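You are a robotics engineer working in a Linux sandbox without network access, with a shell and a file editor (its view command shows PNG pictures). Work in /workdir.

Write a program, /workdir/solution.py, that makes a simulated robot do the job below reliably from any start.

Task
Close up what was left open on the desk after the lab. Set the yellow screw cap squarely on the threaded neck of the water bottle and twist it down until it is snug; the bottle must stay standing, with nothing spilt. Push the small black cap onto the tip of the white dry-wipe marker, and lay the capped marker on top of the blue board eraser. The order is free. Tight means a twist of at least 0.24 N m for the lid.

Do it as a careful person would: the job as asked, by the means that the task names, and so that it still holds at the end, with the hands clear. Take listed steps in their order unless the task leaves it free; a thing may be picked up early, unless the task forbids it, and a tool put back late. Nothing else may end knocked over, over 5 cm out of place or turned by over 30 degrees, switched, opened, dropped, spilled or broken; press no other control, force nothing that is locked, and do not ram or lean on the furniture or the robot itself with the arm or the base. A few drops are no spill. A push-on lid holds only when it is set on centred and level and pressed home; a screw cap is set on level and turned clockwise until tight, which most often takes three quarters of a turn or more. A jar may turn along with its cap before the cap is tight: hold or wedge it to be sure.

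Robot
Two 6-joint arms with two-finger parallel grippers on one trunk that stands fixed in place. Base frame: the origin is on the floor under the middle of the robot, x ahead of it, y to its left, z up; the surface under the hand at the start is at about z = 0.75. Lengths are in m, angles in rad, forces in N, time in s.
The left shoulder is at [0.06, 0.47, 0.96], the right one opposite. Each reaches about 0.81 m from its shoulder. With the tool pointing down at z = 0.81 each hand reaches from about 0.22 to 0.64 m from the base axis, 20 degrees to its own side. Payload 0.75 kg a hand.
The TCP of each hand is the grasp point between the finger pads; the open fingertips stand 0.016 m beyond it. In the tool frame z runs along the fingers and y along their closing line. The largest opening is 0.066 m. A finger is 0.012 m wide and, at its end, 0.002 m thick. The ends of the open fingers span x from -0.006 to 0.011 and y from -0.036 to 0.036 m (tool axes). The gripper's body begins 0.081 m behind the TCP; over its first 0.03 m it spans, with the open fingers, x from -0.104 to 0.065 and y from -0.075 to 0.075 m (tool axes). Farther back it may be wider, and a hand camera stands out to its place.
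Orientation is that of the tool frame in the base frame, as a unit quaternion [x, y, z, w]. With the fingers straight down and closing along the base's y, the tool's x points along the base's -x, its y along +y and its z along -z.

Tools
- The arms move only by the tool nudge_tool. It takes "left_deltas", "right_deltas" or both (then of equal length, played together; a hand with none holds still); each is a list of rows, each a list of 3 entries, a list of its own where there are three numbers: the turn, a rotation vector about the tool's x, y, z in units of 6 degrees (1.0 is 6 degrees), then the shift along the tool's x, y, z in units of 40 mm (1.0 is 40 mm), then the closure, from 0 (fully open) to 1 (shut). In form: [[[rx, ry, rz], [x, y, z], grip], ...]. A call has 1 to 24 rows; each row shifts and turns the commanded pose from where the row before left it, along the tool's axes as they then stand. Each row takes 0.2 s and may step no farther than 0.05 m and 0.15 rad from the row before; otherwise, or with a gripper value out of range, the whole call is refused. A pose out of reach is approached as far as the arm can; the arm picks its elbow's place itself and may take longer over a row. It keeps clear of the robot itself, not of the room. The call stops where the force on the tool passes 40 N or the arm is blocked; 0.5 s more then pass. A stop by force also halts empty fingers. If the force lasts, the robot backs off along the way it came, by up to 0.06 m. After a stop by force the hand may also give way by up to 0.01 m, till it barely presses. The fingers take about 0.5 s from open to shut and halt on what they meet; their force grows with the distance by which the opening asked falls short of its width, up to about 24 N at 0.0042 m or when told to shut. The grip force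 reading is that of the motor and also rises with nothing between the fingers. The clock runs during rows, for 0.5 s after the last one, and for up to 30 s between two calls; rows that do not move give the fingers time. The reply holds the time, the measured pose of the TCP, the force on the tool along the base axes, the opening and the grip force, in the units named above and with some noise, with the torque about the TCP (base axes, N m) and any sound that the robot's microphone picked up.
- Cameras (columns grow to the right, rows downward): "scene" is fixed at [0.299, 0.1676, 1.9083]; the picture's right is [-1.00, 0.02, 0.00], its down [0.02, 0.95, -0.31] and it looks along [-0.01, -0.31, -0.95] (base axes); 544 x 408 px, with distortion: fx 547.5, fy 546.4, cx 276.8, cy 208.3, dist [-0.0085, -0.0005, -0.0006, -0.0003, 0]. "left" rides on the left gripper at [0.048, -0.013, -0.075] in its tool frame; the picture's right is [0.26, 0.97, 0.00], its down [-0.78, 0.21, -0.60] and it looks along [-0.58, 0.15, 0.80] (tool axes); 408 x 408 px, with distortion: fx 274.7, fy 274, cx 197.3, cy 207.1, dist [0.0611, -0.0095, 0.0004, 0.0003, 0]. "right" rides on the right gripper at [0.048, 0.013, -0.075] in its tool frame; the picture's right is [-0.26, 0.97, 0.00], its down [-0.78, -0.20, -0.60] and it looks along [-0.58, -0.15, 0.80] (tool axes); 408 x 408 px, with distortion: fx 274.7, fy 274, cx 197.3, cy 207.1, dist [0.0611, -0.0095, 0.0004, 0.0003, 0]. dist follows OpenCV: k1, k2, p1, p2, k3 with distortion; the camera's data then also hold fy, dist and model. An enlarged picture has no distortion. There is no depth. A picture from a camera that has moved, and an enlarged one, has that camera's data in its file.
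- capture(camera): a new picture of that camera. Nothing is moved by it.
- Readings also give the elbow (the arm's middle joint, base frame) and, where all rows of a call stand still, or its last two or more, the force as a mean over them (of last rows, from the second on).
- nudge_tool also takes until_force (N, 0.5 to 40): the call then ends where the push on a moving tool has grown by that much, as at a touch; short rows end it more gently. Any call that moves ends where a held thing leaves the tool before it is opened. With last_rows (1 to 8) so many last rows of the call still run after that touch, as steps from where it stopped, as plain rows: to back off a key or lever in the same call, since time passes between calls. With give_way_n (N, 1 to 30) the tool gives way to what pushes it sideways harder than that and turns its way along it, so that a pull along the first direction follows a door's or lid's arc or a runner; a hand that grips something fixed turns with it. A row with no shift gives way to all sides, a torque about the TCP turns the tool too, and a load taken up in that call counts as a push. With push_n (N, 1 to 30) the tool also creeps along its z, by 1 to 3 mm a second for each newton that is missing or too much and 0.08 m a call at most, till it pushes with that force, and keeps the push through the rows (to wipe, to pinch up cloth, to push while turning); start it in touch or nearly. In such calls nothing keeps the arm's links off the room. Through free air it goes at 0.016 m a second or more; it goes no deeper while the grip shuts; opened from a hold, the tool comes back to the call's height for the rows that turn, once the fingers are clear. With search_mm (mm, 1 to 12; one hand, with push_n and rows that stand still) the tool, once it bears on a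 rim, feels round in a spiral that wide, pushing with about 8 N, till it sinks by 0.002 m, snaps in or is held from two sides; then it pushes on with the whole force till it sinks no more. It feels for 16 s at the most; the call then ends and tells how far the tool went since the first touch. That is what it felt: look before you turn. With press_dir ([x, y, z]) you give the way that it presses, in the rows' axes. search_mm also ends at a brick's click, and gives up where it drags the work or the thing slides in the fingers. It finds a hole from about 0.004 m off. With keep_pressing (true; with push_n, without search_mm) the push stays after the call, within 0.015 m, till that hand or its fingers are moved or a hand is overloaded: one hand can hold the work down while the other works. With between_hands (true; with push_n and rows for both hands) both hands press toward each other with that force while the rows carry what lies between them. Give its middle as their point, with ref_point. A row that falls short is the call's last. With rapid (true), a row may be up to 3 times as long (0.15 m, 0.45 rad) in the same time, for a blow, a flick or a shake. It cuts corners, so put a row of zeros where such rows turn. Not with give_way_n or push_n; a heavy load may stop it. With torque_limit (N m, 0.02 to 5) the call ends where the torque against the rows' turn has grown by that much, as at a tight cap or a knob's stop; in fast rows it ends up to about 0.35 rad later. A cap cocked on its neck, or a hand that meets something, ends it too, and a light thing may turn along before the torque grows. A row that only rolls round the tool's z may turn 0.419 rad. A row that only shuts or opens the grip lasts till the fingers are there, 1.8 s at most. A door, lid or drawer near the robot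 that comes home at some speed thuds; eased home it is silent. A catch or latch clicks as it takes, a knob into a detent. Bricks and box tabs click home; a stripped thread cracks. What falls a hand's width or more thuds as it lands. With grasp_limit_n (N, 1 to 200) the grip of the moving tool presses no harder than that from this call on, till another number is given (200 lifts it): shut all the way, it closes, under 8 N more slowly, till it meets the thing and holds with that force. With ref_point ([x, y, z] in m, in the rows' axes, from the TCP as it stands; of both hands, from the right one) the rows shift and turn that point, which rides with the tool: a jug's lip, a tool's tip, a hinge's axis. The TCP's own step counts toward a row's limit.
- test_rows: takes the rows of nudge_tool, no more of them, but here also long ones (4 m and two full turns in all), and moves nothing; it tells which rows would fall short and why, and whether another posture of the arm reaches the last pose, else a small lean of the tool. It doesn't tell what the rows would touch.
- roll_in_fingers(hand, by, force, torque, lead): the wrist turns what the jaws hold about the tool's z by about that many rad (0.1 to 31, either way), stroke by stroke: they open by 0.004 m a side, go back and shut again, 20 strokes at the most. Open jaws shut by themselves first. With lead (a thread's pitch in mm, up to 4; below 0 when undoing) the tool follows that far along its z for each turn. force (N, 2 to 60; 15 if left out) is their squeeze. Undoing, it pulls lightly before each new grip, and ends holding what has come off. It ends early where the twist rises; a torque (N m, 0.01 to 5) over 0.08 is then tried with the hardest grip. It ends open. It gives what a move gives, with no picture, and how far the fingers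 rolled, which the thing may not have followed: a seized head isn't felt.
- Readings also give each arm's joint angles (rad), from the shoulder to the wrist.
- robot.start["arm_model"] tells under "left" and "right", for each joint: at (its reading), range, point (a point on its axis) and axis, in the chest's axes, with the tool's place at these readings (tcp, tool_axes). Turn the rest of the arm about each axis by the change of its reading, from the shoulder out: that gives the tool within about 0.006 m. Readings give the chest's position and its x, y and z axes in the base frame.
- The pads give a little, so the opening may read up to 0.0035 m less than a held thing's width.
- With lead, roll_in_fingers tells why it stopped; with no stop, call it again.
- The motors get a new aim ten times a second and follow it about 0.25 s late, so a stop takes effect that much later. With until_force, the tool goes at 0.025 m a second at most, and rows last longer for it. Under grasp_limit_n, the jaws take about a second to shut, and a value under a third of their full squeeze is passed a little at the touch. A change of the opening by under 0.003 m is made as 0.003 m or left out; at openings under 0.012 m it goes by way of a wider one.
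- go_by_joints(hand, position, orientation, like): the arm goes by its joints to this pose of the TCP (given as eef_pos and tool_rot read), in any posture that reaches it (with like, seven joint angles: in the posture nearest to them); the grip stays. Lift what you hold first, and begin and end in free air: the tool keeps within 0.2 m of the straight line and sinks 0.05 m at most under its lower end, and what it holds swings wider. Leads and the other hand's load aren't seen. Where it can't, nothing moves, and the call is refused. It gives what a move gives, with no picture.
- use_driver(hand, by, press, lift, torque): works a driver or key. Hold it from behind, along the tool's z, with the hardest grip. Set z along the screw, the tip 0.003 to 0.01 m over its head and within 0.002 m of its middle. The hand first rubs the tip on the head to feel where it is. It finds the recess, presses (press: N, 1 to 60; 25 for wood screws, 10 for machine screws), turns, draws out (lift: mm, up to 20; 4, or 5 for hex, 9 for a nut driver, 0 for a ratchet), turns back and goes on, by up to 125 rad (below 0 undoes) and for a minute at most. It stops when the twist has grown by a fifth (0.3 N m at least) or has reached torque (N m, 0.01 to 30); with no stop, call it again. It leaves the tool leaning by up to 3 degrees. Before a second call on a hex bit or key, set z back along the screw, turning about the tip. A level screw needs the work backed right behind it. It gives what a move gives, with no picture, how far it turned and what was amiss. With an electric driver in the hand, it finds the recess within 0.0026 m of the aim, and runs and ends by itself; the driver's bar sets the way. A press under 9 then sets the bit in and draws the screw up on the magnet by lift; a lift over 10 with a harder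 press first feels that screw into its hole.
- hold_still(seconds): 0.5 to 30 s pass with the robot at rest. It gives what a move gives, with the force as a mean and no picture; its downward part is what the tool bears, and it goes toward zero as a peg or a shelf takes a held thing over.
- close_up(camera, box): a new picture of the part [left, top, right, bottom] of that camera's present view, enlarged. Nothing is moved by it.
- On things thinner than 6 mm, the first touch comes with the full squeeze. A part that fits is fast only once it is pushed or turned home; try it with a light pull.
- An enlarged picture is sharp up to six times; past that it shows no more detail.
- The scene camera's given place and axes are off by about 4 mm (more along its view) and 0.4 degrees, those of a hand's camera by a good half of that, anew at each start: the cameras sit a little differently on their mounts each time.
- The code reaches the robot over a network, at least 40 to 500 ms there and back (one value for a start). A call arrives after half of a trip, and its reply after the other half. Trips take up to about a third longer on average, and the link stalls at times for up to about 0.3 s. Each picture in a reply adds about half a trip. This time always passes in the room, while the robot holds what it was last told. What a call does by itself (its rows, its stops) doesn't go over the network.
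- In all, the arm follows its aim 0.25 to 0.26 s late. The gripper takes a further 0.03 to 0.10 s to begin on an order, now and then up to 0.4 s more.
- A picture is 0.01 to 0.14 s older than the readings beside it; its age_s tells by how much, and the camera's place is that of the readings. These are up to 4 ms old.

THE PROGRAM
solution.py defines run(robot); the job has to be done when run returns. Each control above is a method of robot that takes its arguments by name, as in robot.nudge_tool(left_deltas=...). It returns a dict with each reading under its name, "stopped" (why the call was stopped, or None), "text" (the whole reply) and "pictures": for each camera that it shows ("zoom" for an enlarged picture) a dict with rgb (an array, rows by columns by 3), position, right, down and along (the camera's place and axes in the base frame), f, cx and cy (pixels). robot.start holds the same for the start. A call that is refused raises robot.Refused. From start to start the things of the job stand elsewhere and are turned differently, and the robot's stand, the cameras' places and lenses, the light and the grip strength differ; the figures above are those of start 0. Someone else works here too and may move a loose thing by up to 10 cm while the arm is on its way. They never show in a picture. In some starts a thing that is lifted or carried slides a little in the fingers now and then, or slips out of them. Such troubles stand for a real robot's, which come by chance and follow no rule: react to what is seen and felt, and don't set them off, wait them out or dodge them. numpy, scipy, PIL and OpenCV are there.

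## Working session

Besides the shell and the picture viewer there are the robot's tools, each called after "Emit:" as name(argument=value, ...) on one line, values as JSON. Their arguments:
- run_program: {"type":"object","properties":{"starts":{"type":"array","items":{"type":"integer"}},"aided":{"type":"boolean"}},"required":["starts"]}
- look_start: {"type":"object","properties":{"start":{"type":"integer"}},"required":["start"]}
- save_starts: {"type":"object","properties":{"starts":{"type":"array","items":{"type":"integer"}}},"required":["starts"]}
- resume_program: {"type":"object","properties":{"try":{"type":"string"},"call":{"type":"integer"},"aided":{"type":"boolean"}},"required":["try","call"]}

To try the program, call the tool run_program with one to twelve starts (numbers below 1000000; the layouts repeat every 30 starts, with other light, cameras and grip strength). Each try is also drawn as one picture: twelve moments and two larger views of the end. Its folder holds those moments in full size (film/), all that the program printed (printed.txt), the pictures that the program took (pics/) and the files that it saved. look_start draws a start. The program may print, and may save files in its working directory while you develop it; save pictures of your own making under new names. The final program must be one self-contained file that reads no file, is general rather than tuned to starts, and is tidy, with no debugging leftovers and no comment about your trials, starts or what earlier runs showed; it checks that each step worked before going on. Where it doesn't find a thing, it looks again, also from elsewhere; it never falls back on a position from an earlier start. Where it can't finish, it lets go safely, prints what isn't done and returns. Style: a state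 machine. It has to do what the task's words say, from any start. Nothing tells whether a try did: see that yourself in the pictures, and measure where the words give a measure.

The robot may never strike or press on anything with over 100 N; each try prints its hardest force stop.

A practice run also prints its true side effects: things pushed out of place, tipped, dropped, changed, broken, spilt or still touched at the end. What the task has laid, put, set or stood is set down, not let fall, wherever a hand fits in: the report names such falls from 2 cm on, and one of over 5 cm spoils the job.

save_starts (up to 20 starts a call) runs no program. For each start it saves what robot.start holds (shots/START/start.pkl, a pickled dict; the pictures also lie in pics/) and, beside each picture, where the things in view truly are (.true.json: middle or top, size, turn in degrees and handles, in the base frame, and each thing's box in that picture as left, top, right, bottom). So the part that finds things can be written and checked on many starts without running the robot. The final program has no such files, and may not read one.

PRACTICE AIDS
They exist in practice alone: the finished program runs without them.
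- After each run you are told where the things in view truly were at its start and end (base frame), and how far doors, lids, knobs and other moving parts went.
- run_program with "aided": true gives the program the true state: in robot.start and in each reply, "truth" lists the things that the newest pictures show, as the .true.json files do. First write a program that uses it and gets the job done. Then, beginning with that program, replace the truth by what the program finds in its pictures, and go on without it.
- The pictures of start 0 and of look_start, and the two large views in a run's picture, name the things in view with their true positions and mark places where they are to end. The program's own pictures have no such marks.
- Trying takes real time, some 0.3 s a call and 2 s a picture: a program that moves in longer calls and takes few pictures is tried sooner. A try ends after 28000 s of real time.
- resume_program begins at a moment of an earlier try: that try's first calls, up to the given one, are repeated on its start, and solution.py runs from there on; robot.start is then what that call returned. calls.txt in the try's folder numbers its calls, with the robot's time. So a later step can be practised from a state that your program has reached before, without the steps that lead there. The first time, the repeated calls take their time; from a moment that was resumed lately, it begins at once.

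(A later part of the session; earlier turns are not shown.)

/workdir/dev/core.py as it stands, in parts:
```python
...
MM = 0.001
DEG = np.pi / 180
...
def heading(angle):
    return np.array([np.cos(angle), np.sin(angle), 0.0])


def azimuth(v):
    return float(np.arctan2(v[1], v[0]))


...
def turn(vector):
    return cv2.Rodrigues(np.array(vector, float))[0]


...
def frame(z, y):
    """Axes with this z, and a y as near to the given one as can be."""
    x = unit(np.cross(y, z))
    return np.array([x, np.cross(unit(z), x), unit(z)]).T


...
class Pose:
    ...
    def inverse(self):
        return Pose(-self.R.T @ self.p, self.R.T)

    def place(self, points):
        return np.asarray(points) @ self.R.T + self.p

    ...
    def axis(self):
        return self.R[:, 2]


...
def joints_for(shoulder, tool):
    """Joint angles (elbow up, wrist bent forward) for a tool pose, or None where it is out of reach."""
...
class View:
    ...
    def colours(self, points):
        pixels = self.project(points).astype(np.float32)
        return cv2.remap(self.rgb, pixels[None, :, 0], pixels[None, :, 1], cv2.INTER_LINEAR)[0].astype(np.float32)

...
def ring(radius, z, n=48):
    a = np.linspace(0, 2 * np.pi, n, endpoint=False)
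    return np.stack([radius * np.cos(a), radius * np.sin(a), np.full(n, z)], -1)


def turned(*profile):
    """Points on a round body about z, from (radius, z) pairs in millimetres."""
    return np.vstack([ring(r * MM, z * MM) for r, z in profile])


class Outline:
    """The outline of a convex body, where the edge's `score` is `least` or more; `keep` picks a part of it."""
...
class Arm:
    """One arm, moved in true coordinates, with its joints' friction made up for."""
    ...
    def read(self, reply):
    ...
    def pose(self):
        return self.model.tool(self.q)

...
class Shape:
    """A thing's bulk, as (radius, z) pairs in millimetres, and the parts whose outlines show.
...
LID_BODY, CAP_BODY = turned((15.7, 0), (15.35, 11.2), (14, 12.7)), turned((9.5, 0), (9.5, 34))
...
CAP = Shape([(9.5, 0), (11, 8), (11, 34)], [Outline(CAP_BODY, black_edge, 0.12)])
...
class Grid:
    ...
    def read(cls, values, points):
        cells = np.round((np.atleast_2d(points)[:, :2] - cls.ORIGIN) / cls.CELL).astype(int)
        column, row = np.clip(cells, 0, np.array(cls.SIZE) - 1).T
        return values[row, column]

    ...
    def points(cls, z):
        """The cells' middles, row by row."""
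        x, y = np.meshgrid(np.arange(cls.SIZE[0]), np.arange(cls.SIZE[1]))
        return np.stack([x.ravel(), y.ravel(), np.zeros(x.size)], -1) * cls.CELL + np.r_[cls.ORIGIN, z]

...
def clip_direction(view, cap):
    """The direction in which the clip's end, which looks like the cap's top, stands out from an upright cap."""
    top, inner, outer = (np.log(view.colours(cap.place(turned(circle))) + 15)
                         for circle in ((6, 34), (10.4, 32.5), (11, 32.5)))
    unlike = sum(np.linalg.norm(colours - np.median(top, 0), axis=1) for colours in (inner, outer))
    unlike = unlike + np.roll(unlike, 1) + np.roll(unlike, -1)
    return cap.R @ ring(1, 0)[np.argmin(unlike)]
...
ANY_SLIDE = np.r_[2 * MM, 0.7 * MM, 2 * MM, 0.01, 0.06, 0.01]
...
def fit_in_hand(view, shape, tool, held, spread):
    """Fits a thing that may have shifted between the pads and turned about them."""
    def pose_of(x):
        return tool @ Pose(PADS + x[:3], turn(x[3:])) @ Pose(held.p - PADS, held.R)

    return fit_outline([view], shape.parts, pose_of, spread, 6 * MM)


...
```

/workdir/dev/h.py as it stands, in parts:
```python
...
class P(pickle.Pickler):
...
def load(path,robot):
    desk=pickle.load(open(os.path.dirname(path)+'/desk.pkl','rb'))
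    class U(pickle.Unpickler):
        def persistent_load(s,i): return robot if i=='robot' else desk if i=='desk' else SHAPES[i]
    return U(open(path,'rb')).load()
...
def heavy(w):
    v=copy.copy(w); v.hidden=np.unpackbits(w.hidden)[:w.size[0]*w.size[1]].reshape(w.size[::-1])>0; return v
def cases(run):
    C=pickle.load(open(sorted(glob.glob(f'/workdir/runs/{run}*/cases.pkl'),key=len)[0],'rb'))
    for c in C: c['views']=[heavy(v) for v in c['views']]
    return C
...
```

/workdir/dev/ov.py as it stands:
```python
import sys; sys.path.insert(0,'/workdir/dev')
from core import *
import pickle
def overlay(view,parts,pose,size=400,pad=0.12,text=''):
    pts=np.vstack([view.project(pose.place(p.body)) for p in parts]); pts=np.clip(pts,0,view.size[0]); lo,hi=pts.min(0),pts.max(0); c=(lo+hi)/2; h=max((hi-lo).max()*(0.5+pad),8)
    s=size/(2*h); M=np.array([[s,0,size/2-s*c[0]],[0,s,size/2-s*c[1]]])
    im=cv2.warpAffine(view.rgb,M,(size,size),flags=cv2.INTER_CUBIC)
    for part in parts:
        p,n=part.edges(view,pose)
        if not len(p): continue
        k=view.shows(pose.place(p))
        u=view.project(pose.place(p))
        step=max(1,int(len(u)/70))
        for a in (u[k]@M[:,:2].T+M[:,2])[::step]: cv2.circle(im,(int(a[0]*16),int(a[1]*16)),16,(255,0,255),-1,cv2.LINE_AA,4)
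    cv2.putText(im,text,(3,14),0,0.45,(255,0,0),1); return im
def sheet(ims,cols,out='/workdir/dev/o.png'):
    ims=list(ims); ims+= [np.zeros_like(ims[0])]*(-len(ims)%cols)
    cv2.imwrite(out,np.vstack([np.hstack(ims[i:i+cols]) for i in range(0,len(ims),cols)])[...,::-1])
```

Emit:
run_program(starts=[0], aided=true)

```text
start 0: the program ran to its end; ended at 26 s after 10 calls; force stops 0; side effects: none; picture: runs/033_start0/film.png
truly, at the start (base frame, m): dry-wipe marker middle [0.541, -0.073, 0.758], turned -45.0 degrees; board eraser middle [0.289, -0.225, 0.764], turned 99.0 degrees; water bottle middle [0.316, -0.365, 0.856], turned -38.0 degrees; microphone mute key middle [0.264, -0.539, 0.925], slid to -0.0 (shut 0.0, open 0.002); microphone head middle [0.264, -0.539, 0.87], turned to -0.0 degrees (shut 0.0, open 35.0); lid middle [0.241, -0.311, 0.756], turned -45.0 degrees
truly, at the end (base frame, m): dry-wipe marker middle [0.541, -0.073, 0.758], turned -45.0 degrees; board eraser middle [0.289, -0.225, 0.764], turned 99.0 degrees; water bottle middle [0.316, -0.365, 0.856], turned -38.0 degrees; microphone mute key middle [0.264, -0.539, 0.925], slid to -0.0 (shut 0.0, open 0.002); microphone head middle [0.264, -0.539, 0.87], turned to -0.0 degrees (shut 0.0, open 35.0); lid middle [0.241, -0.311, 0.756], turned -45.0 degrees
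truly, parts that move: microphone mute key slides from 0 (shut) to 2 (open) mm: -0 at the start, -0 to -0 on the way, -0 at the end; microphone head turns from 0 (shut) to 35 (open) degrees: -0 at the start, -0 to -0 on the way, -0 at the end
start [0.3001, 0.47, 1.1581] [-0.001, 1.0, 0.001, -0.002] None []
up 0.4 [0.2991, 0.4695, 1.2407] [-0.002, 1.0, 0.0, -0.001] None ['left hand out of reach, approached as far as the arm can: row 3 (row 3: joint 5 at its end (1 is at the shoulder); short by 0.038 m and 0.0 rad)']
still [0.2991, 0.4695, 1.2411] [-0.002, 1.0, 0.0, 0.0] None []
down 0.4 [0.3023, 0.4702, 0.8442] [-0.001, 1.0, 0.0, 0.004] None []
still [0.3019, 0.4702, 0.8439] [-0.001, 1.0, 0.0, 0.003] None []
roll [0.3019, 0.4699, 0.8424] [0.997, 0.076, 0.002, 0.0] None []
roll more [0.3018, 0.4681, 0.8425] [1.0, 0.025, 0.003, -0.004] None ['left hand out of reach, approached as far as the arm can: row 2 (row 2: joint 6 at its end (1 is at the shoulder); short by 0.001 m and 0.122 rad)']
still [0.3018, 0.468, 0.8424] [1.0, 0.025, 0.003, -0.004] None []
roll back [0.3015, 0.4678, 0.8423] [0.91, 0.415, 0.006, -0.006] None []
roll back [0.3008, 0.4628, 0.8417] [-0.315, 0.949, 0.006, 0.004] None []
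```

```bash
cd /workdir/dev; cat > t_sync.py <<'EOF'
import sys,pickle,glob
from h import *
for d in sorted(sum([glob.glob(f'/workdir/runs/{r}*') for r in sys.argv[1:]],[])):
  if not os.path.exists(d+'/log.pkl'): continue
  L=pickle.load(open(d+'/log.pkl','rb'))
  class R: start=L[0][2]
  side='right'
  A=Arm(R,side,None); sent=A.sent; offs=[]
  for i in range(1,len(L)):
    n,k,r=L[i]
    if n!='nudge_tool': continue
    rows=k.get(side+'_deltas') or []
    for rot,sh,g in rows:
        sent=sent@Pose(np.array(sh)*0.04,turn(np.array(rot)*6*DEG))
    A.read(r)
    if r['stopped'] or 'out of reach' in r['text']: sent=A.measured
    qc=joints_for(A.shoulder,sent)
    if len(rows)>6 and rows[-1][2]==0: offs.append((qc-A.q)*1e3)
  offs=np.array(offs); print(d[-12:],'first',np.median(offs[1:7],0).round(0),'last',np.median(offs[-6:],0).round(0))
EOF
python t_sync.py 031 032
```

```text
/031_start21 first [-3.  2. -3. 10. -2. -0.] last [-1. -5. -8.  8.  5.  5.]
/031_start32 first [ 1.  1. -1.  2. -3.  2.] last [ 1.  5. -1.  3.  1.  4.]
/031_start33 first [-0.  5. -7.  9. -2. -0.] last [-4. -4. -5. 11.  7. -9.]
/031_start35 first [-1.  3. -0. 12. -3. -5.] last [-1. -5.  9. 13. -6. -2.]
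/031_start38 first [-5.  1.  1. 13. -2. -6.] last [ -4. -14.   4.  12.  -1.  -4.]
/031_start39 first [-2.  7.  1. -1. -4. -4.] last [ -2. -11.   6.   1.  -6.  -3.]
s/031_start6 first [-2.  8. -9. 10.  1. -1.] last [-7.  7. -6. 11.  4. -7.]
/031_start67 first [-4.  0. -2.  7. -0. -3.] last [ 2. -2. -6.  8.  4. -3.]
/032_start41 first [ 1.  6. -2.  7. -4. -1.] last [ 2.  4. -2.  9. -2.  2.]
/032_start45 first [-1.  9. -7.  3. -0. -1.] last [ -8.  27. -87.   7.  59.   0.]
/032_start47 first [ 1.  3. -2.  3. -3.  2.] last [ 1.  6. -6.  4.  4. -0.]
/032_start48 first [-2.  2. -4.  9. -4. -1.] last [-2. -2. -1. 10. -0. -2.]
/032_start50 first [-3.  8. -3. 10. -1. -4.] last [ 3.  9. -4.  9.  0.  4.]
/032_start52 first [ 3.  5.  2.  3. -2.  7.] last [ 3.  2. -3.  3.  5.  2.]
/032_start54 first [ 1.  8. -6.  2. -5.  3.] last [-2.  2.  9.  1. -9.  3.]
/032_start76 first [ 1.  5. -7.  3. -2.  1.] last [  4. -11.   1.  -3.   2.   4.]
/032_start79 first [-2.  2. -4.  9. -2. -1.] last [-2.  1.  4.  9. -8. -2.]
/032_start83 first [ -1.   5. -10.  10.  -3.   0.] last [-1. -7. 10. 14. -5. -5.]
```

```bash
cd /workdir; cat > solution.py <<'EOF'
def run(robot):
    def show(r, tag):
        print(tag, r["time"], r["right_eef_pos"], r["right_tool_rot"], r["right_joint angles"], r["stopped"], [l for l in r["text"].split("\n") if "reach" in l or "command" in l])
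        return r
    still = [[[0, 0, 0], [0, 0, 0], 0]] * 2
    r = show(robot.nudge_tool(right_deltas=[[[0, 0, 1.3], [0, 0, 0.1], 0]] * 18 + still), "roll")
    for _ in range(3):
        r = show(robot.go_by_joints(hand="right", position=r["right_eef_pos"], orientation=r["right_tool_rot"], like=r["right_joint angles"]), "joints")
        r = show(robot.nudge_tool(right_deltas=still), "still")
        r = show(robot.nudge_tool(right_deltas=[[[0, 0, 0], [0, 0, 0.5], 0]] + still), "down 20")
EOF
```

```text
(no output)
```

Emit:
run_program(starts=[0], aided=true)

```text
start 0: the program ran to its end; ended at 17 s after 10 calls; force stops 0; side effects: none; picture: runs/034_start0/film.png
truly, at the start (base frame, m): dry-wipe marker middle [0.541, -0.073, 0.758], turned -45.0 degrees; board eraser middle [0.289, -0.225, 0.764], turned 99.0 degrees; water bottle middle [0.316, -0.365, 0.856], turned -38.0 degrees; microphone mute key middle [0.264, -0.539, 0.925], slid to -0.0 (shut 0.0, open 0.002); microphone head middle [0.264, -0.539, 0.87], turned to -0.0 degrees (shut 0.0, open 35.0); lid middle [0.241, -0.311, 0.756], turned -45.0 degrees
truly, at the end (base frame, m): dry-wipe marker middle [0.541, -0.073, 0.758], turned -45.0 degrees; board eraser middle [0.289, -0.225, 0.764], turned 99.0 degrees; water bottle middle [0.316, -0.365, 0.856], turned -38.0 degrees; lid middle [0.241, -0.311, 0.756], turned -45.0 degrees; kit leaflet middle [0.386, -0.442, 0.751], its own corners [[0.296, -0.453, 0.75], [0.366, -0.531, 0.751], [0.476, -0.432, 0.75], [0.406, -0.354, 0.75]], 100% lying open; marker cap middle [0.383, -0.128, 0.767], turned -45.0 degrees; desk microphone middle [0.264, -0.539, 0.8], turned -45.0 degrees; pen middle [0.534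, -0.488, 0.765], turned -42.0 degrees; microphone cord middle [0.398, -0.617, 0.781]; mobile phone middle [0.55, -0.479, 0.755], turned -45.0 degrees; monitor screen middle [0.565, -0.657, 1.033], turned to -0.0 degrees (shut 0.0, open 15.0)
truly, parts that move: microphone mute key slides from 0 (shut) to 2 (open) mm: -0 at the start, -0 to -0 on the way, -0 at the end; microphone head turns from 0 (shut) to 35 (open) degrees: -0 at the start, -0 to -0 on the way, -0 at the end; phone home key slides from 0 (shut) to 2 (open) mm: -0 at the start, -0 to -0 on the way, -0 at the end; monitor screen turns from 0 (shut) to 15 (open) degrees: -0 at the start, -0 to -0 on the way, -0 at the end; blue car rear right wheel turns from 0 (shut) to 360 (open) degrees: 2.1 at the start, 2.1 to 2.1 on the way, 2.1 at the end
roll 4.8 [0.2758, -0.316, 1.1002] [0.939, 0.343, -0.008, 0.0] [0.618, -0.293, 0.0, 1.745, 0.003, 1.705, 3.06] None []
joints 5.9 [0.2757, -0.3161, 1.1] [0.939, 0.343, -0.009, 0.001] [0.618, -0.293, 0.0, 1.745, 0.003, 1.705, 3.06] None []
still 7.2 [0.2756, -0.3161, 1.0997] [0.939, 0.343, -0.009, 0.001] [0.618, -0.293, 0.0, 1.747, 0.003, 1.705, 3.06] None []
down 20 8.8 [0.2757, -0.3158, 1.0789] [0.939, 0.343, -0.012, 0.002] [0.618, -0.291, 0.0, 1.815, 0.003, 1.642, 3.06] None []
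joints 10.0 [0.2756, -0.3159, 1.0786] [0.939, 0.343, -0.013, 0.002] [0.618, -0.291, 0.0, 1.817, 0.003, 1.642, 3.06] None []
still 11.3 [0.2758, -0.3158, 1.0784] [0.939, 0.343, -0.013, 0.002] [0.618, -0.291, 0.0, 1.817, 0.003, 1.642, 3.06] None []
down 20 12.9 [0.2749, -0.3163, 1.058] [0.939, 0.343, -0.017, 0.002] [0.618, -0.291, 0.0, 1.885, 0.003, 1.58, 3.06] None []
joints 14.1 [0.2748, -0.3163, 1.0576] [0.939, 0.343, -0.017, 0.002] [0.618, -0.291, 0.0, 1.887, 0.003, 1.58, 3.06] None []
still 15.5 [0.2746, -0.3164, 1.0572] [0.939, 0.343, -0.018, 0.003] [0.618, -0.291, 0.0, 1.887, 0.003, 1.58, 3.06] None []
down 20 17.1 [0.2738, -0.3171, 1.0391] [0.939, 0.343, -0.018, 0.003] [0.618, -0.29, 0.0, 1.948, 0.003, 1.52, 3.06] None []
```

```bash
cd /workdir/dev; cat > t_mate.py <<'EOF'
import sys,glob,re
for d in sorted(sum([glob.glob(f'/workdir/runs/{r}*') for r in sys.argv[1:]],[])):
    try: T=open(d+'/out.txt').read()
    except: continue
    for m in re.finditer(r'== (set_cap_on|set_lid_on) call (\d+)(.*?)(?=\n== )',T,re.S):
        s=[]
        for l in m[3].split('\n'):
            k=re.match(r' *in hand (\w+) moved \[(.*?)\] \[(.*?)\]',l)
            if k: s.append('[%s|%s]'%(' '.join('%.1f'%float(x) for x in k[2].split()),'%.1f'%float(k[3].split()[1])))
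            k=re.match(r' *fit \d+ fit_in_hand .* ([\d.]+) ([\d.]+)$',l)
            if k: s.append(k[2])
            k=re.match(r' *hover (\w+) in (\d+)',l)
            if k: s.append('h'+k[2]+('' if k[1]=='True' else '!'))
        print(d[-11:],m[1][4:7],m[2],' '.join(s)[:230])
EOF
python t_mate.py 029 031 032
```

```text
/029_start0 cap 87 [0.1 0.1 0.5|-0.8] [-0.0 0.0 0.1|-0.1] h1 h2
/029_start0 lid 312 [-0.9 0.0 -0.2|-0.4] [0.4 0.1 1.0|0.1] h5 h4 h8 h8
029_start14 cap 98 [0.1 0.1 0.6|-1.0] [0.7 0.1 1.2|-1.2] h3 h8
029_start14 lid 350 [-0.3 -0.0 -0.1|-0.4] [0.2 0.0 -0.1|-0.5] h8 h4
031_start21 cap 100 0.78 [0.4 0.1 0.5|-0.4] 0.72 [0.0 0.0 0.1|-0.0] h3 h10
031_start21 lid 318 0.99 [-0.1 0.0 -0.3|-0.5]
031_start21 lid 407 0.99 [-0.6 0.1 -0.2|-0.4]
031_start21 lid 490 1.00 [-0.3 0.1 0.0|-0.3] 1.00 [0.1 0.0 -0.1|-0.0] h5
031_start32 cap 98 0.77 [0.1 -0.1 0.1|-0.4] 0.71 [0.0 -0.0 -0.0|-0.1] h3 h9
031_start32 lid 289 1.00 [0.2 -0.1 -0.5|-0.3] 0.97 [0.2 0.0 -0.3|-0.5] h4
031_start33 cap 103 0.81 [0.8 -0.1 0.8|-0.8] 0.73 [-0.0 -0.0 0.1|-0.2] h4 h6
031_start33 lid 507 0.99 [-0.1 -0.1 -0.2|-0.4] 0.99 [0.1 0.0 -0.1|-0.4] h8 h7
031_start35 cap 119 0.80 [0.3 -0.0 0.3|-0.5] 0.85 [-0.0 -0.0 0.0|-0.0] h4 h7
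031_start35 lid 322 0.99 [1.6 -0.1 0.0|0.5] 0.98 [0.2 -0.0 -0.5|-0.4] h12!
031_start38 cap 101 0.88 [0.1 -0.0 0.4|-0.8] 0.82 [-0.0 0.0 0.1|-0.1] h3 h10
031_start38 lid 304 1.00 [-0.3 -0.0 -0.2|-0.4] 1.00 [0.1 0.0 -0.1|-0.4] h12!
031_start39 cap 97 0.91 [-0.1 -0.0 0.3|-0.8] 0.91 [-0.0 -0.0 0.1|-0.2] h2 h7
031_start39 lid 313 1.00 [-0.3 -0.1 -0.1|-0.5] 0.99 [0.1 -0.0 -0.1|-0.6] h6 h10
/031_start6 cap 95 0.88 [0.4 -0.1 0.3|-0.3] 0.81 [0.0 -0.0 0.1|0.0] h4 h7 h4
/031_start6 lid 297 0.99 [0.6 -0.1 -0.2|-0.4] 0.99 [0.2 0.0 -0.3|-0.7] h10 h5
031_start67 cap 105 0.93 [-0.1 0.1 0.7|-0.9] 0.79 [-0.0 -0.1 0.1|-0.2] h3 h6
031_start67 lid 297 1.00 [-0.0 -0.1 0.1|-0.2] 0.99 [0.1 -0.0 -0.1|-0.5] h10
032_start41 cap 95 0.66 [0.4 -0.1 -0.1|0.7] 0.87 [0.1 0.0 0.5|-0.8] h2 h12!
032_start41 lid 372 1.00 [-0.8 -0.0 -0.4|-0.6] 0.99 [0.1 0.0 -0.1|-0.5] h5 h0 h9 h7 h5 1.00 [0.0 0.0 -0.1|-0.6] h5
032_start45 cap 96 0.80 [-0.6 0.2 0.6|-1.4] 0.76 [0.2 -0.1 0.1|-0.2] h4 h6
032_start47 cap 89 0.78 [0.2 -0.0 0.5|-0.9] 0.81 [-0.1 0.0 0.1|-0.1] h7 h2
032_start47 lid 294 1.00 [-0.1 -0.1 -0.1|-0.3] 0.99 [0.2 0.0 -0.2|-0.6] h12!
032_start48 cap 93 0.89 [-0.0 0.0 0.4|-0.7] 0.59 [1.5 -0.0 0.6|1.7] h2 h8 h3 h4 h3 h6 0.73 [0.0 -0.1 -0.8|2.2] h4 h5 h4
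032_start48 lid 421 0.99 [-0.8 -0.0 -0.3|-0.6] 0.99 [0.1 0.0 -0.1|-0.6] h12! h10
032_start50 cap 94 0.90 [0.1 0.1 0.4|-0.5] 0.87 [-0.0 -0.0 0.1|-0.2] h3 h4
032_start50 lid 401 0.99 [-0.6 0.1 -0.3|-0.5] 0.99 [0.1 -0.0 -0.2|-0.3] h5 h6
032_start52 cap 92 0.92 [0.6 -0.2 0.1|-0.5] 0.89 [0.1 -0.0 -0.0|0.0] h2 h8 h10
032_start52 lid 329 0.99 [-0.4 -0.2 -0.4|-0.6] 0.96 [0.2 0.0 -0.2|-0.8] h3 h0 h4 h12! h9
032_start54 cap 89 0.77 [-0.5 -0.1 0.2|-1.1] 0.78 [0.0 -0.1 0.1|-0.1] h2 h6
032_start54 lid 277 1.00 [-0.0 -0.1 -0.2|-0.5] 1.00 [0.1 0.0 -0.2|-0.7] h4 h5
032_start76 cap 154 0.78 [-0.2 0.1 0.4|-0.8] 0.76 [0.7 0.1 1.1|-1.3] h1 h4
032_start76 lid 443 1.00 [0.2 0.2 2.9|0.5]
032_start79 cap 91 0.78 [0.7 0.2 1.4|-2.0] 0.77 [1.6 -0.1 0.3|1.6] h4 h3 h0 h2 h6 h6 0.79 [0.4 0.1 0.1|1.2] h3 h4 h2 h6 h5 h5 0.78 [-0.0 0.0 -0.1|0.6] h2 h8 h6 h0 h4 h12! 0.78 [-0.0 0.0 -0.1|0.6] h3 h6 h0 h12! h4 h10
032_start83 cap 100 
032_start83 cap 124 0.94 [0.1 0.1 0.6|-0.8] 0.83 [-0.0 -0.0 0.1|-0.1] h2 h3
032_start83 lid 320 0.99 [-0.2 -0.1 -0.1|-0.4] 1.00 [0.1 -0.0 -0.1|-0.3] h10
```

```bash
cd /workdir/dev; cat > t_cap.py <<'EOF'
from h import *
import ov
def clear_of_clip(points, eye):
    on_rim = np.abs(points[:, 2] - 17 * MM) > 15 * MM
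    return points[:, 0] < np.where(on_rim, 8.5 * MM, 5 * MM)
CAP2=Shape([(9.5, 0), (11, 8), (11, 34)], [Outline(CAP_BODY, black_edge, 0.12, clear_of_clip)])
ims=[]
for d in sorted(glob.glob('/workdir/runs/03[12]_*')+glob.glob('/workdir/runs/029_*')):
    run=os.path.basename(d); C=pickle.load(open(d+'/cases.pkl','rb')); off=None; held=None; out=[]
    for c in C:
        if c['shape']!='CAP': continue
        v=heavy(c['views'][0]); t=c['truth'].get('marker cap')
        if c['kind']=='fit_resting':
            if off is None and c['fit'].pose.axis[2]>.9: off=azimuth(clip_direction(v,c['fit'].pose))/DEG-t['yaw']
            continue
        if off is None: continue
        tool=c['tool']; g=c['guess']; clip=heading((t['yaw']+off)*DEG)
        g=Pose(g.p,frame(g.axis,np.cross(g.axis,clip)))
        if held is None: held=first=tool.inverse()@g
        m=c['truth'].get('dry-wipe marker')
        f=fit_in_hand(v,CAP2,tool,held,ANY_SLIDE); new=tool.inverse()@f.pose
        old=tool.inverse()@c['fit'].pose
        out.append('%.2f %s %.1f (old %s)'%(f.agreed,((new.p-first.p)*1e3).round(1),np.arcsin(new.axis[0]-first.axis[0])/DEG,((old.p-first.p)*1e3).round(1))); held=new
        if len(out)<=2: ims.append(ov.overlay(v,CAP2.parts,f.pose,240,.3,f"{run[4:]} {c['call']} {f.in_sight:.2f} {f.agreed:.2f}"))
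    print(run,off and round(off%360),' | '.join(out))
ov.sheet(ims[:42],7)
EOF
python t_cap.py
```

```text
029_start0 360 0.97 [-0.1  0.1  0.5] 0.8 (old [-0.2  0.1  0.5]) | 0.98 [-0.2  0.1  0.5] 1.0 (old [-0.2  0.1  0.6])
029_start14 0 0.96 [-0.2  0.1  0.6] 1.0 (old [-0.2  0.   0.6]) | 0.95 [0.2 0.2 1.8] 2.3 (old [0.2 0.2 1.8])
031_start21 360 0.96 [0.2 0.1 0.5] 0.4 (old [0.3 0.  0.5]) | 0.87 [0.2 0.1 0.5] 0.5 (old [0.3 0.  0.5])
031_start32 0 0.93 [-0.  -0.   0.1] 0.4 (old [-0.  -0.   0.1]) | 0.84 [ 0.  -0.   0.1] 0.4 (old [ 0.  -0.   0.1])
031_start33 360 0.95 [ 0.5 -0.1  0.8] 0.9 (old [ 0.5 -0.1  0.8]) | 0.86 [ 0.4 -0.1  0.9] 1.1 (old [ 0.4 -0.1  0.9])
031_start35 360 0.97 [ 0.1 -0.   0.3] 0.5 (old [ 0.1 -0.   0.3]) | 0.90 [ 0.1 -0.   0.4] 0.6 (old [ 0.1 -0.   0.4])
031_start38 0 0.99 [-0.1 -0.   0.4] 0.8 (old [-0.2 -0.   0.4]) | 0.90 [-0.2 -0.1  0.5] 0.9 (old [-0.2 -0.   0.5])
031_start39 360 1.00 [-0.3 -0.   0.3] 0.8 (old [-0.3 -0.   0.3]) | 1.00 [-0.4 -0.1  0.4] 1.0 (old [-0.4 -0.1  0.4])
031_start6 0 0.98 [ 0.3 -0.1  0.3] 0.3 (old [ 0.3 -0.2  0.3]) | 0.90 [ 0.3 -0.2  0.4] 0.2 (old [ 0.3 -0.2  0.3])
031_start67 360 1.00 [-0.3  0.1  0.6] 1.1 (old [-0.3  0.1  0.7]) | 0.95 [-0.4  0.   0.8] 1.3 (old [-0.4  0.   0.8])
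032_start41 360 0.95 [ 0.4 -0.1  0.4] 0.4 (old [ 0.6 -0.  -0.1]) | 0.92 [ 0.4 -0.1  0.4] 0.3 (old [ 0.5 -0.   0.4])
032_start45 165 0.78 [-1.   0.2  0.6] 1.5 (old [-1.   0.2  0.6]) | 0.70 [-0.9  0.   0.7] 1.6 (old [-0.9  0.   0.7])
032_start47 360 0.96 [-0.1 -0.   0.5] 1.0 (old [-0.1 -0.   0.5]) | 0.89 [-0.2 -0.   0.6] 1.2 (old [-0.2 -0.   0.6])
032_start48 0 0.98 [-0.2 -0.   0.4] 0.8 (old [-0.2 -0.   0.4]) | 0.86 [0.  0.1 1.3] 1.8 (old [ 1.8 -0.1  0.9]) | 0.86 [0.8 0.2 0.8] -0.4 (old [ 2.5 -0.2  0.2])
032_start50 0 1.00 [-0.   0.1  0.4] 0.5 (old [-0.1  0.1  0.4]) | 1.00 [-0.1  0.1  0.5] 0.7 (old [-0.1  0.1  0.5])
032_start52 0 1.00 [ 0.4 -0.2  0.2] 0.5 (old [ 0.4 -0.3  0.1]) | 0.91 [ 0.4 -0.2  0.1] 0.5 (old [ 0.5 -0.3  0.1])
032_start54 360 0.99 [-0.8 -0.1  0.2] 1.1 (old [-0.8 -0.1  0.2]) | 0.89 [-0.9 -0.1  0.3] 1.2 (old [-0.8 -0.2  0.3])
032_start76 0 0.93 [-0.5  0.   0.4] 0.9 (old [-0.5  0.   0.4]) | 0.97 [-0.1  0.1  1.5] 2.1 (old [-0.1  0.1  1.5])
032_start79 0 0.96 [0.1 0.2 1.4] 2.0 (old [0.1 0.2 1.4]) | 0.87 [0.2 0.3 2.4] 3.1 (old [2.2 0.  1.7]) | 0.86 [1.  0.4 2.7] 1.9 (old [2.9 0.1 1.8]) | 0.87 [1.3 0.3 2.7] 1.0 (old [3.1 0.1 1.8]) | 0.85 [1.4 0.3 2.7] 0.3 (old [3.3 0.  1.7])
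032_start83 360 1.00 [-0.2  0.   0.6] 1.0 (old [-0.2  0.   0.6]) | 0.91 [-0.3  0.   0.7] 1.2 (old [-0.2  0.   0.7])
```

View /workdir/dev/o.png

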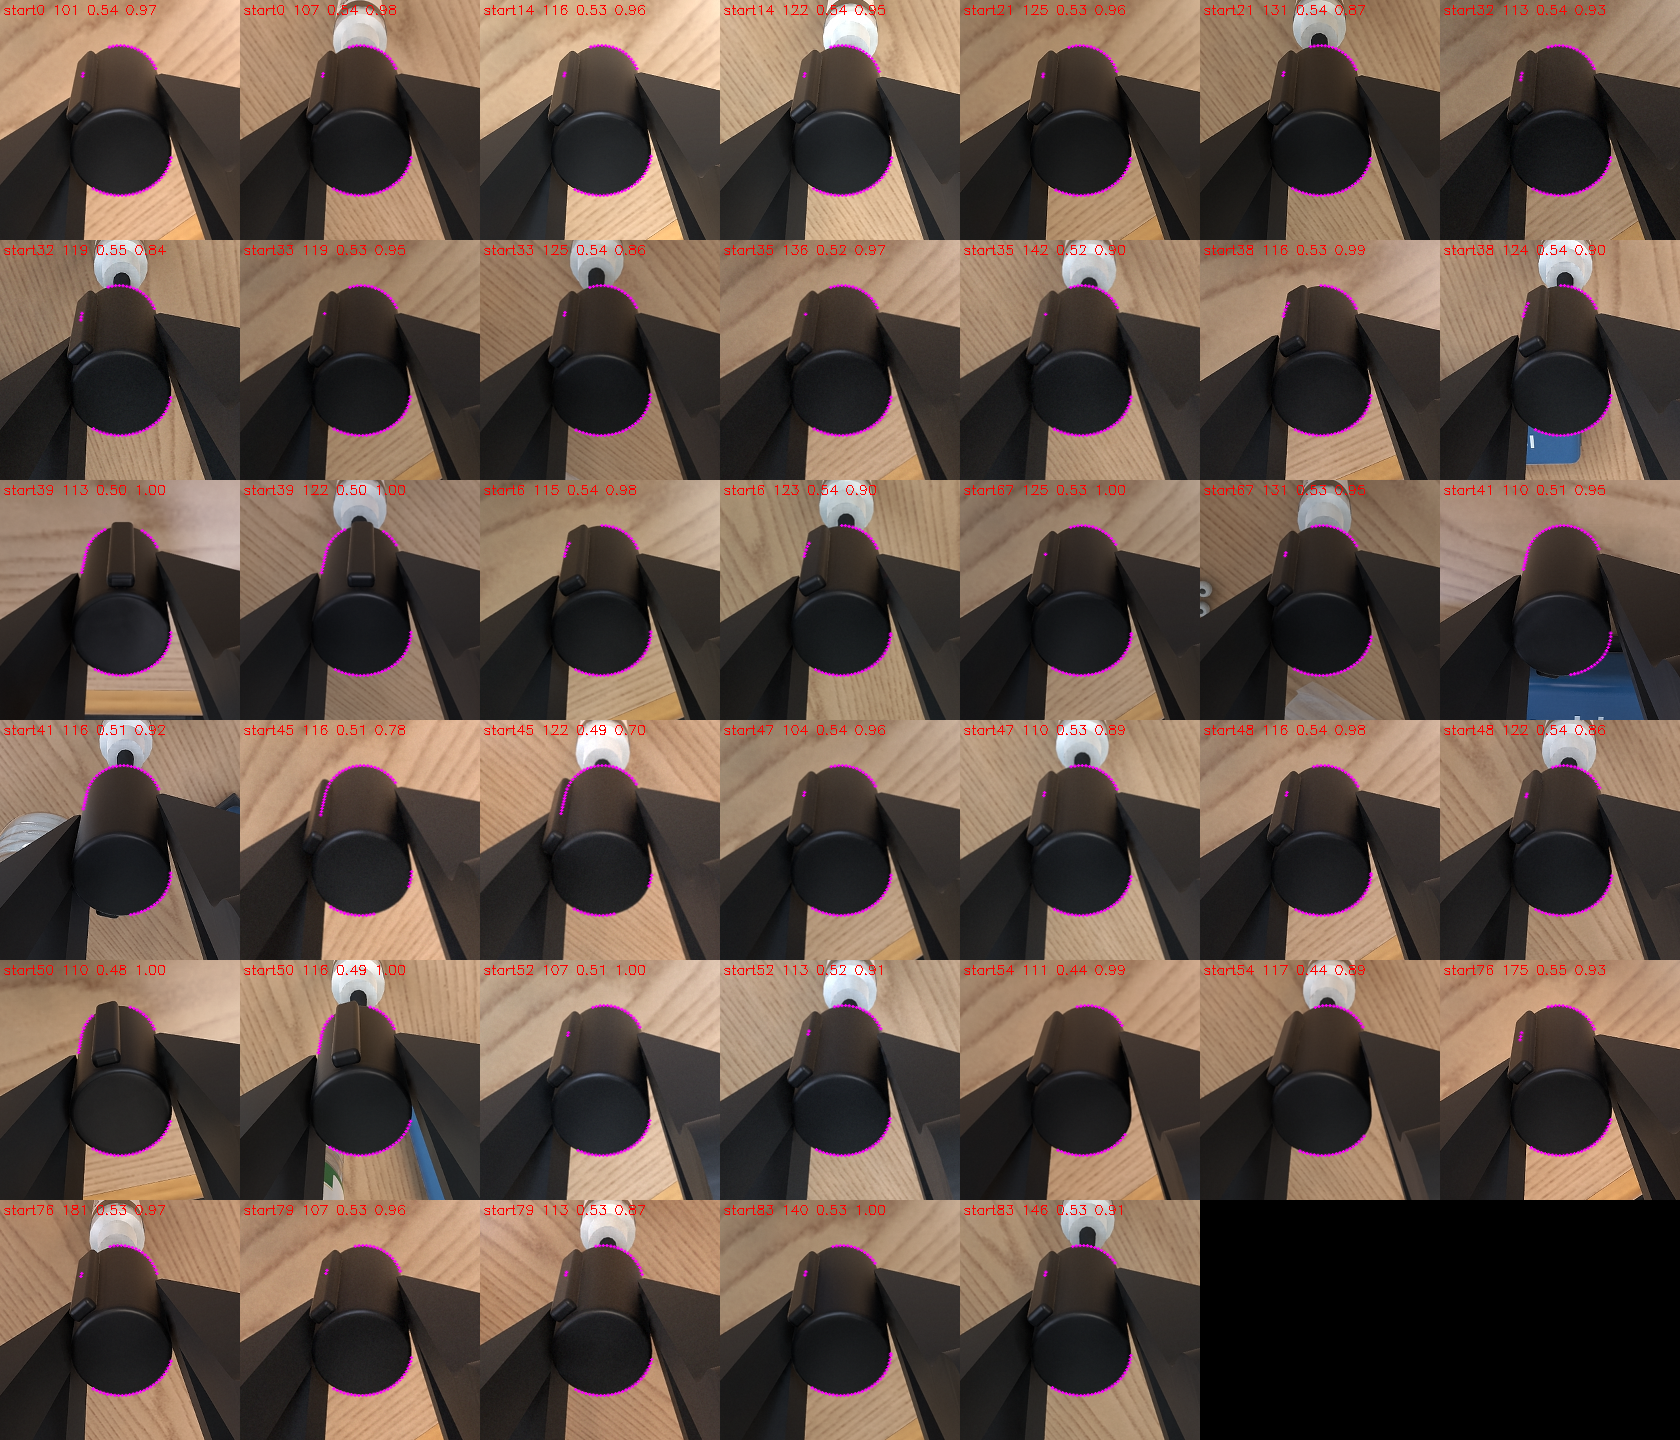

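```bash
cd /workdir/dev; cat > t_clip.py <<'EOF'
from h import *
import ov
ims=[]
for d in sorted(glob.glob('/workdir/runs/03[12]_*')+glob.glob('/workdir/runs/02[6-9]_*')):
    if not os.path.exists(d+'/cases.pkl'): continue
    run=os.path.basename(d); C=pickle.load(open(d+'/cases.pkl','rb')); out=[]; first=True
    for c in C:
        if c['shape']!='CAP' or c['kind']!='fit_resting' or c['fit'].pose.axis[2]<.9 or 'marker cap' not in c['truth']: continue
        v=heavy(c['views'][0]); t=c['truth']['marker cap']; P=c['fit'].pose
        e=(azimuth(clip_direction(v,P))/DEG-t['yaw']+180)%360-180
        rel=(t['yaw']-azimuth(v.pose.p-P.p)/DEG+180)%360-180
        out.append('%4.0f(rel %4.0f)'%(e,rel))
        if first or abs(e)>20: ims.append(ov.overlay(v,[],P,240,.3,f"{run[4:]} {c['call']} e {e:.0f} rel {rel:.0f}"))
        first=False
    print(run,*out)
ov.sheet(ims[:35],7)
EOF
python t_clip.py
```

```text
Traceback (most recent call last):
  File "/workdir/dev/t_clip.py", line 13, in <module>
    if first or abs(e)>20: ims.append(ov.overlay(v,[],P,240,.3,f"{run[4:]} {c['call']} e {e:.0f} rel {rel:.0f}"))
                                      ~~~~~~~~~~^^^^^^^^^^^^^^^^^^^^^^^^^^^^^^^^^^^^^^^^^^^^^^^^^^^^^^^^^^^^^^^^
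  File "/workdir/dev/ov.py", line 5, in overlay
    pts=np.vstack([view.project(pose.place(p.body)) for p in parts]); pts=np.clip(pts,0,view.size[0]); lo,hi=pts.min(0),pts.max(0); c=(lo+hi)/2; h=max((hi-lo).max()*(0.5+pad),8)
ValueError: need at least one array to concatenate
```

View /workdir/dev/o.png

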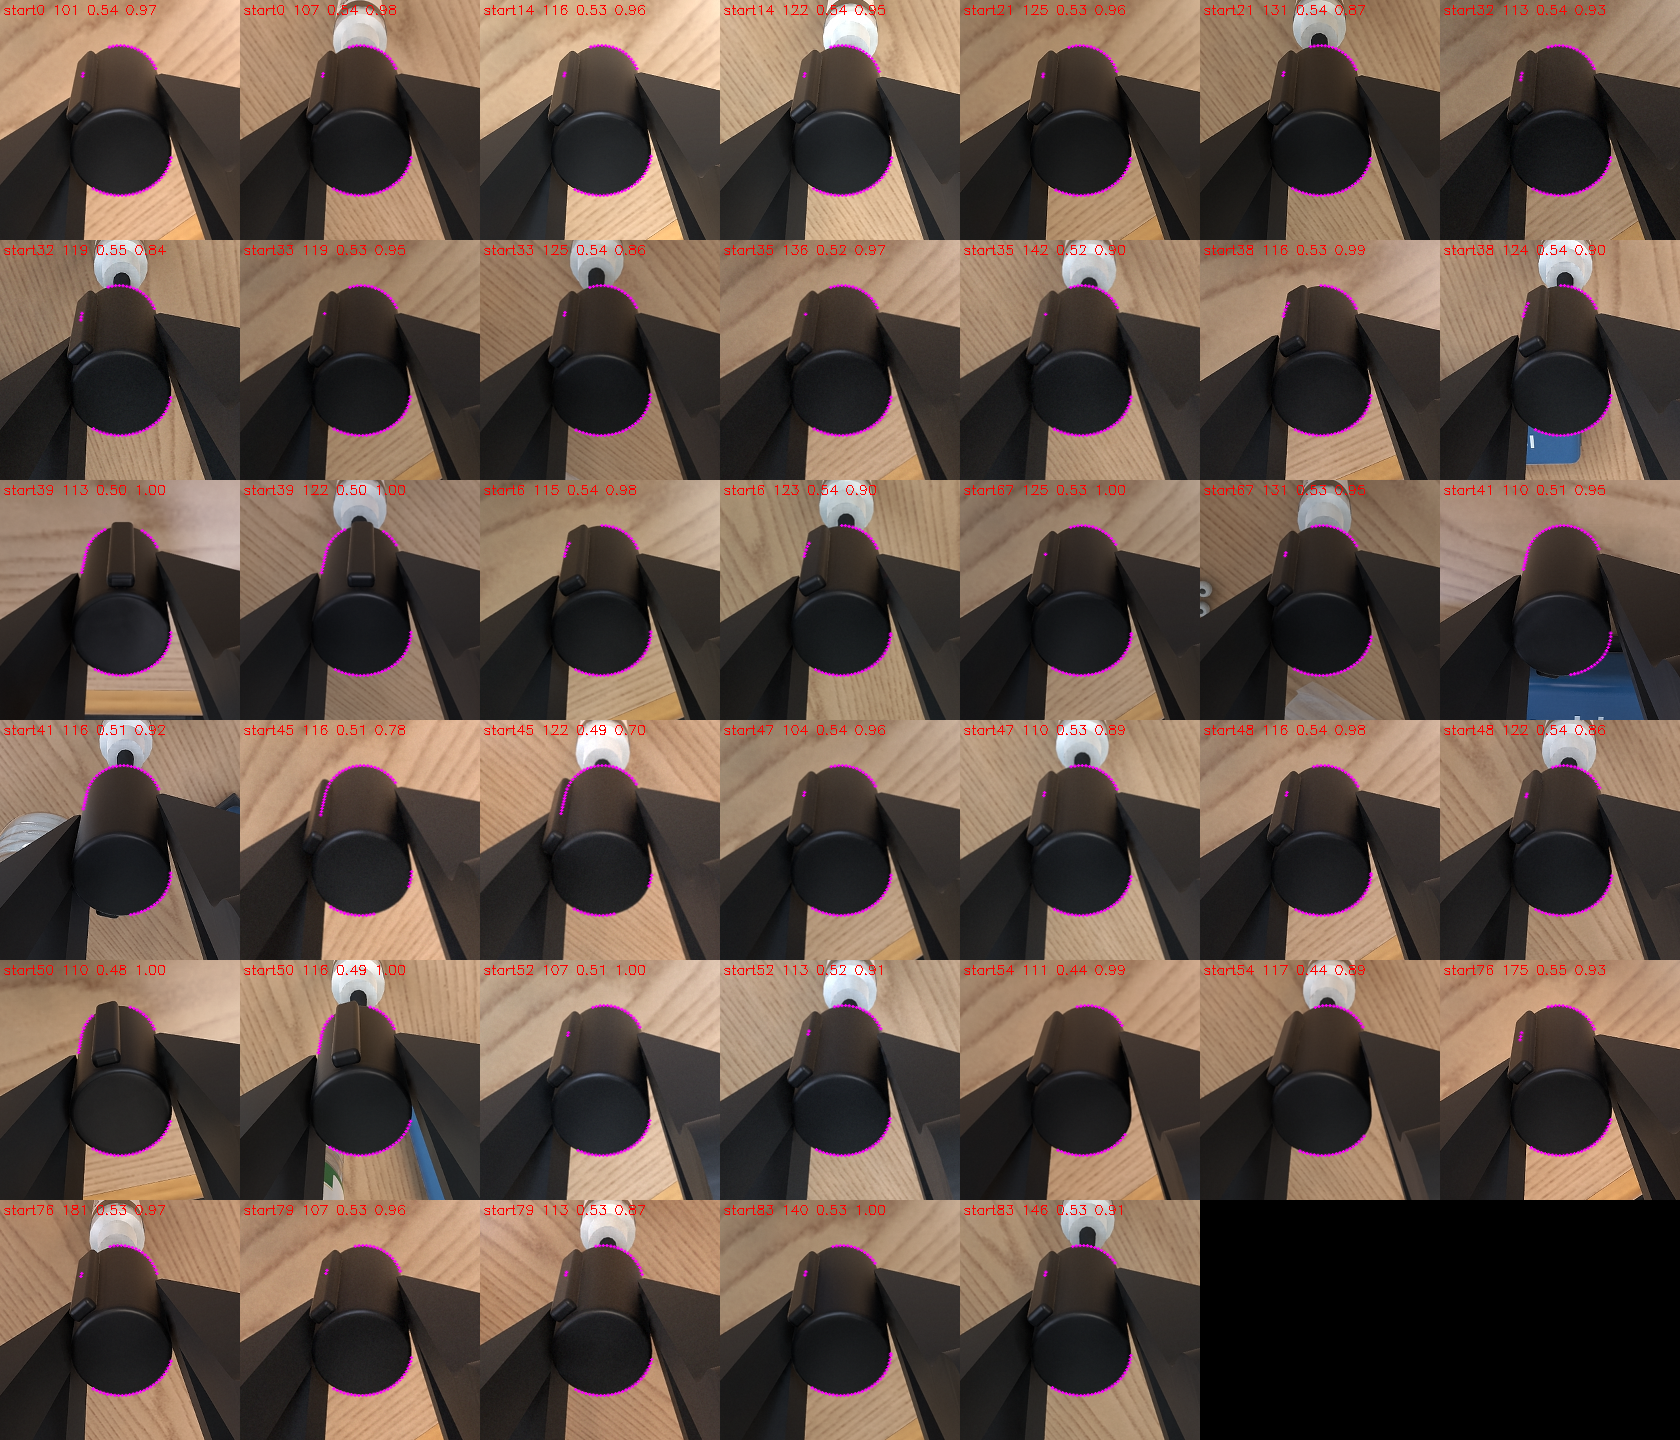

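```bash
cd /workdir/dev; sed -i 's/ov.overlay(v,\[\],P,240,.3,f"{run\[4:\]} {c\[.call.\]} e {e:.0f} rel {rel:.0f}"))/ov.overlay(v,CAP.parts,P,300,.3,f"{run[4:]} {c["call"]} e {e:.0f} rel {rel:.0f}"))/; s/if first or abs(e)>20/if abs(e)>20/; s/ov.sheet(ims\[:35\],7)/ov.sheet(ims[:8],4)/' t_clip.py; python t_clip.py
```

```text
026_start0    0(rel   -9)   -0(rel   44)    0(rel   42)
026_start1   -0(rel -155)   -0(rel   45)   -0(rel   47)
026_start10    0(rel -155)    0(rel   28)  -22(rel   26)
026_start21   -0(rel -156)    0(rel   43)    0(rel   42)
026_start4   -0(rel   -7)    0(rel   43)    0(rel   44)
026_start6    0(rel -125)    0(rel   45)    0(rel   45)
027_start1   -0(rel -156)   -0(rel -156)  177(rel  170)  -33(rel  169)  -33(rel  169)
027_start14    0(rel  174)    0(rel  174)   99(rel   45)   99(rel   44)   99(rel   44)
027_start18    0(rel  173)    0(rel  173) -104(rel -126) -104(rel -127) -104(rel -127)
027_start9    0(rel  173)    0(rel  174)
028_start0   -0(rel -127)    0(rel   43)    0(rel   43)
028_start14    0(rel -126)   -0(rel -126)    0(rel   42)    0(rel   41)
028_start2   -0(rel -127)   -0(rel   45)   -0(rel   46)
028_start21   -0(rel -127)   -0(rel   42)   -0(rel   41)
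028_start3  165(rel -125)   -0(rel   64)   -0(rel   64)
028_start6    0(rel -125)    0(rel   30)  -37(rel   29)
029_start0   -0(rel -127)    0(rel   43)    0(rel   44)
029_start14    0(rel -127)    0(rel   44)    0(rel   46)
031_start21   -0(rel -127)   -0(rel   40)   -0(rel   42)
031_start32    0(rel -129)   -0(rel   41)   -0(rel   41)
031_start33   -0(rel -127)    0(rel   45)    0(rel   42)
031_start35   -0(rel -156)   -0(rel -156)   -0(rel   44)   -0(rel   43)
031_start38    0(rel -126)    0(rel   28)  -30(rel   28)
031_start39   -0(rel -127)   -0(rel    1)   -0(rel   -1)
031_start6    0(rel -126)   -0(rel   30)  -38(rel   30)
031_start67   -0(rel  173)   -0(rel   43)    0(rel   45)
032_start41   -0(rel -124)   -0(rel  167)   -0(rel  168)
032_start45  165(rel -127)   -0(rel   61)   -0(rel   61)
032_start47   -0(rel -127)   -0(rel   40)   -0(rel   39)
032_start48    0(rel -125)    0(rel   44)    0(rel   44)
032_start50    0(rel -128)    0(rel   12)   -0(rel   10)
032_start52    0(rel -125)    0(rel   49)    0(rel   48)
032_start54   -0(rel -125)   -0(rel   50)   -0(rel   51)
032_start76    0(rel -128)    0(rel -129)   -0(rel   40)   -0(rel   42)
032_start79    0(rel  175)    0(rel   44)    0(rel   44)
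032_start83   -0(rel -126)    0(rel   44)   -0(rel -125)   -0(rel   43)   -0(rel   41)
```

```bash
cd /workdir/dev; cat > t_clip2.py <<'EOF'
from h import *
import ov
A=[]
if not os.path.exists('clips.pkl'):
  for d in sorted(glob.glob('/workdir/runs/03[12]_*')+glob.glob('/workdir/runs/02[6-9]_*')):
    if not os.path.exists(d+'/cases.pkl'): continue
    for c in pickle.load(open(d+'/cases.pkl','rb')):
        if c['shape']!='CAP' or c['kind']!='fit_resting' or c['fit'].pose.axis[2]<.9 or 'marker cap' not in c['truth'] or c['truth']['marker cap']['tilt']>5: continue
        A.append((os.path.basename(d),c['call'],c['views'][0],c['fit'].pose,c['truth']['marker cap']['yaw']))
  pickle.dump(A,open('clips.pkl','wb'))
A=pickle.load(open('clips.pkl','rb'))
def prof(view,cap,circles):
    top, *rings = (np.log(view.colours(cap.place(turned(circle))) + 15) for circle in ((6, 34),)+circles)
    u = sum(np.linalg.norm(colours - np.median(top, 0), axis=1) for colours in rings)
    return u + np.roll(u, 1) + np.roll(u, -1)
ims=[]
for name,f in (('old',lambda u:-u),('min4',lambda u:np.minimum(np.roll(u,4),np.roll(u,-4))-u),('min3',lambda u:np.minimum(np.roll(u,3),np.roll(u,-3))-u),('min5',lambda u:np.minimum(np.roll(u,5),np.roll(u,-5))-u),
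   ('ratio4',lambda u:(np.minimum(np.roll(u,4),np.roll(u,-4))+.5)/(u+.5)),('geo4',lambda u:np.sqrt((np.roll(u,4)+.5)*(np.roll(u,-4)+.5))/(u+.5))):
  for circles in (((10.4,32.5),(11,32.5)),((10.6,33),(11.4,33))):
    bad=[]
    for run,call,v,P,yaw in A:
        u=prof(heavy(v),P,circles); e=(azimuth(P.R@ring(1,0)[np.argmax(f(u))])/DEG-yaw+180)%360-180
        if abs(e)>12:
            bad.append(f'{run[1:]}@{call}:{e:.0f}')
            if name=='old' and circles[0][0]==10.4: ims.append(ov.overlay(heavy(v),CAP.parts,P,260,.3,f'{run} {call} {e:.0f}'))
    print(name,circles[0],len(bad),len(A),*bad[:8])
ov.sheet(ims[:10],5)
EOF
python t_clip2.py
```

```text
old (10.4, 32.5) 6 109 26_start10@96:-22 28_start3@20:165 28_start6@101:-37 31_start38@110:-30 31_start6@105:-38 32_start45@21:165
old (10.6, 33) 44 109 26_start1@72:112 26_start10@88:105 26_start10@96:-22 26_start6@77:158 27_start1@15:-158 27_start1@17:-158 27_start14@17:-135 27_start14@19:-135
min4 (10.4, 32.5) 17 109 26_start10@96:-22 26_start4@82:-15 26_start4@85:-15 26_start6@85:98 28_start21@94:-23 28_start6@101:-30 31_start21@109:-23 31_start33@109:-15
min4 (10.6, 33) 21 109 26_start0@118:53 26_start10@93:-150 26_start10@96:-22 26_start4@78:52 26_start6@82:113 28_start21@94:-23 28_start6@97:-150 28_start6@101:-30
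min3 (10.4, 32.5) 16 109 26_start10@96:-22 26_start4@85:-15 26_start6@85:98 28_start21@94:-15 28_start6@101:90 31_start21@109:-15 31_start33@113:-15 31_start35@129:-15
min3 (10.6, 33) 23 109 26_start1@76:112 26_start1@79:-15 26_start10@93:-150 26_start10@96:-30 26_start6@82:113 28_start2@113:-15 28_start6@97:-150 28_start6@101:90
min5 (10.4, 32.5) 15 109 26_start0@118:60 26_start10@96:-22 26_start21@83:-22 26_start6@85:-30 28_start21@94:-23 28_start6@101:-37 31_start21@109:-23 31_start35@129:-23
min5 (10.6, 33) 22 109 26_start0@118:-15 26_start10@93:-15 26_start10@96:-22 26_start4@78:-15 26_start6@82:113 26_start6@85:-30 28_start21@94:-23 28_start6@97:-150
ratio4 (10.4, 32.5) 11 109 26_start10@96:-22 28_start21@94:-23 28_start6@101:-30 31_start21@109:-23 31_start35@129:-15 31_start38@110:-30 31_start6@105:-30 31_start67@115:-22
ratio4 (10.6, 33) 19 109 26_start10@93:-15 26_start10@96:-22 28_start0@22:165 28_start14@115:165 28_start2@22:165 28_start6@97:-150 28_start6@101:-30 29_start0@22:165
geo4 (10.4, 32.5) 5 109 26_start10@96:-30 28_start6@101:-45 31_start38@110:-45 31_start6@105:-53 32_start50@104:-45
geo4 (10.6, 33) 31 109 26_start10@93:-52 26_start10@96:-30 27_start14@17:-135 27_start14@19:-135 27_start18@17:-142 27_start18@19:-142 27_start9@17:-135 27_start9@19:-135
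```

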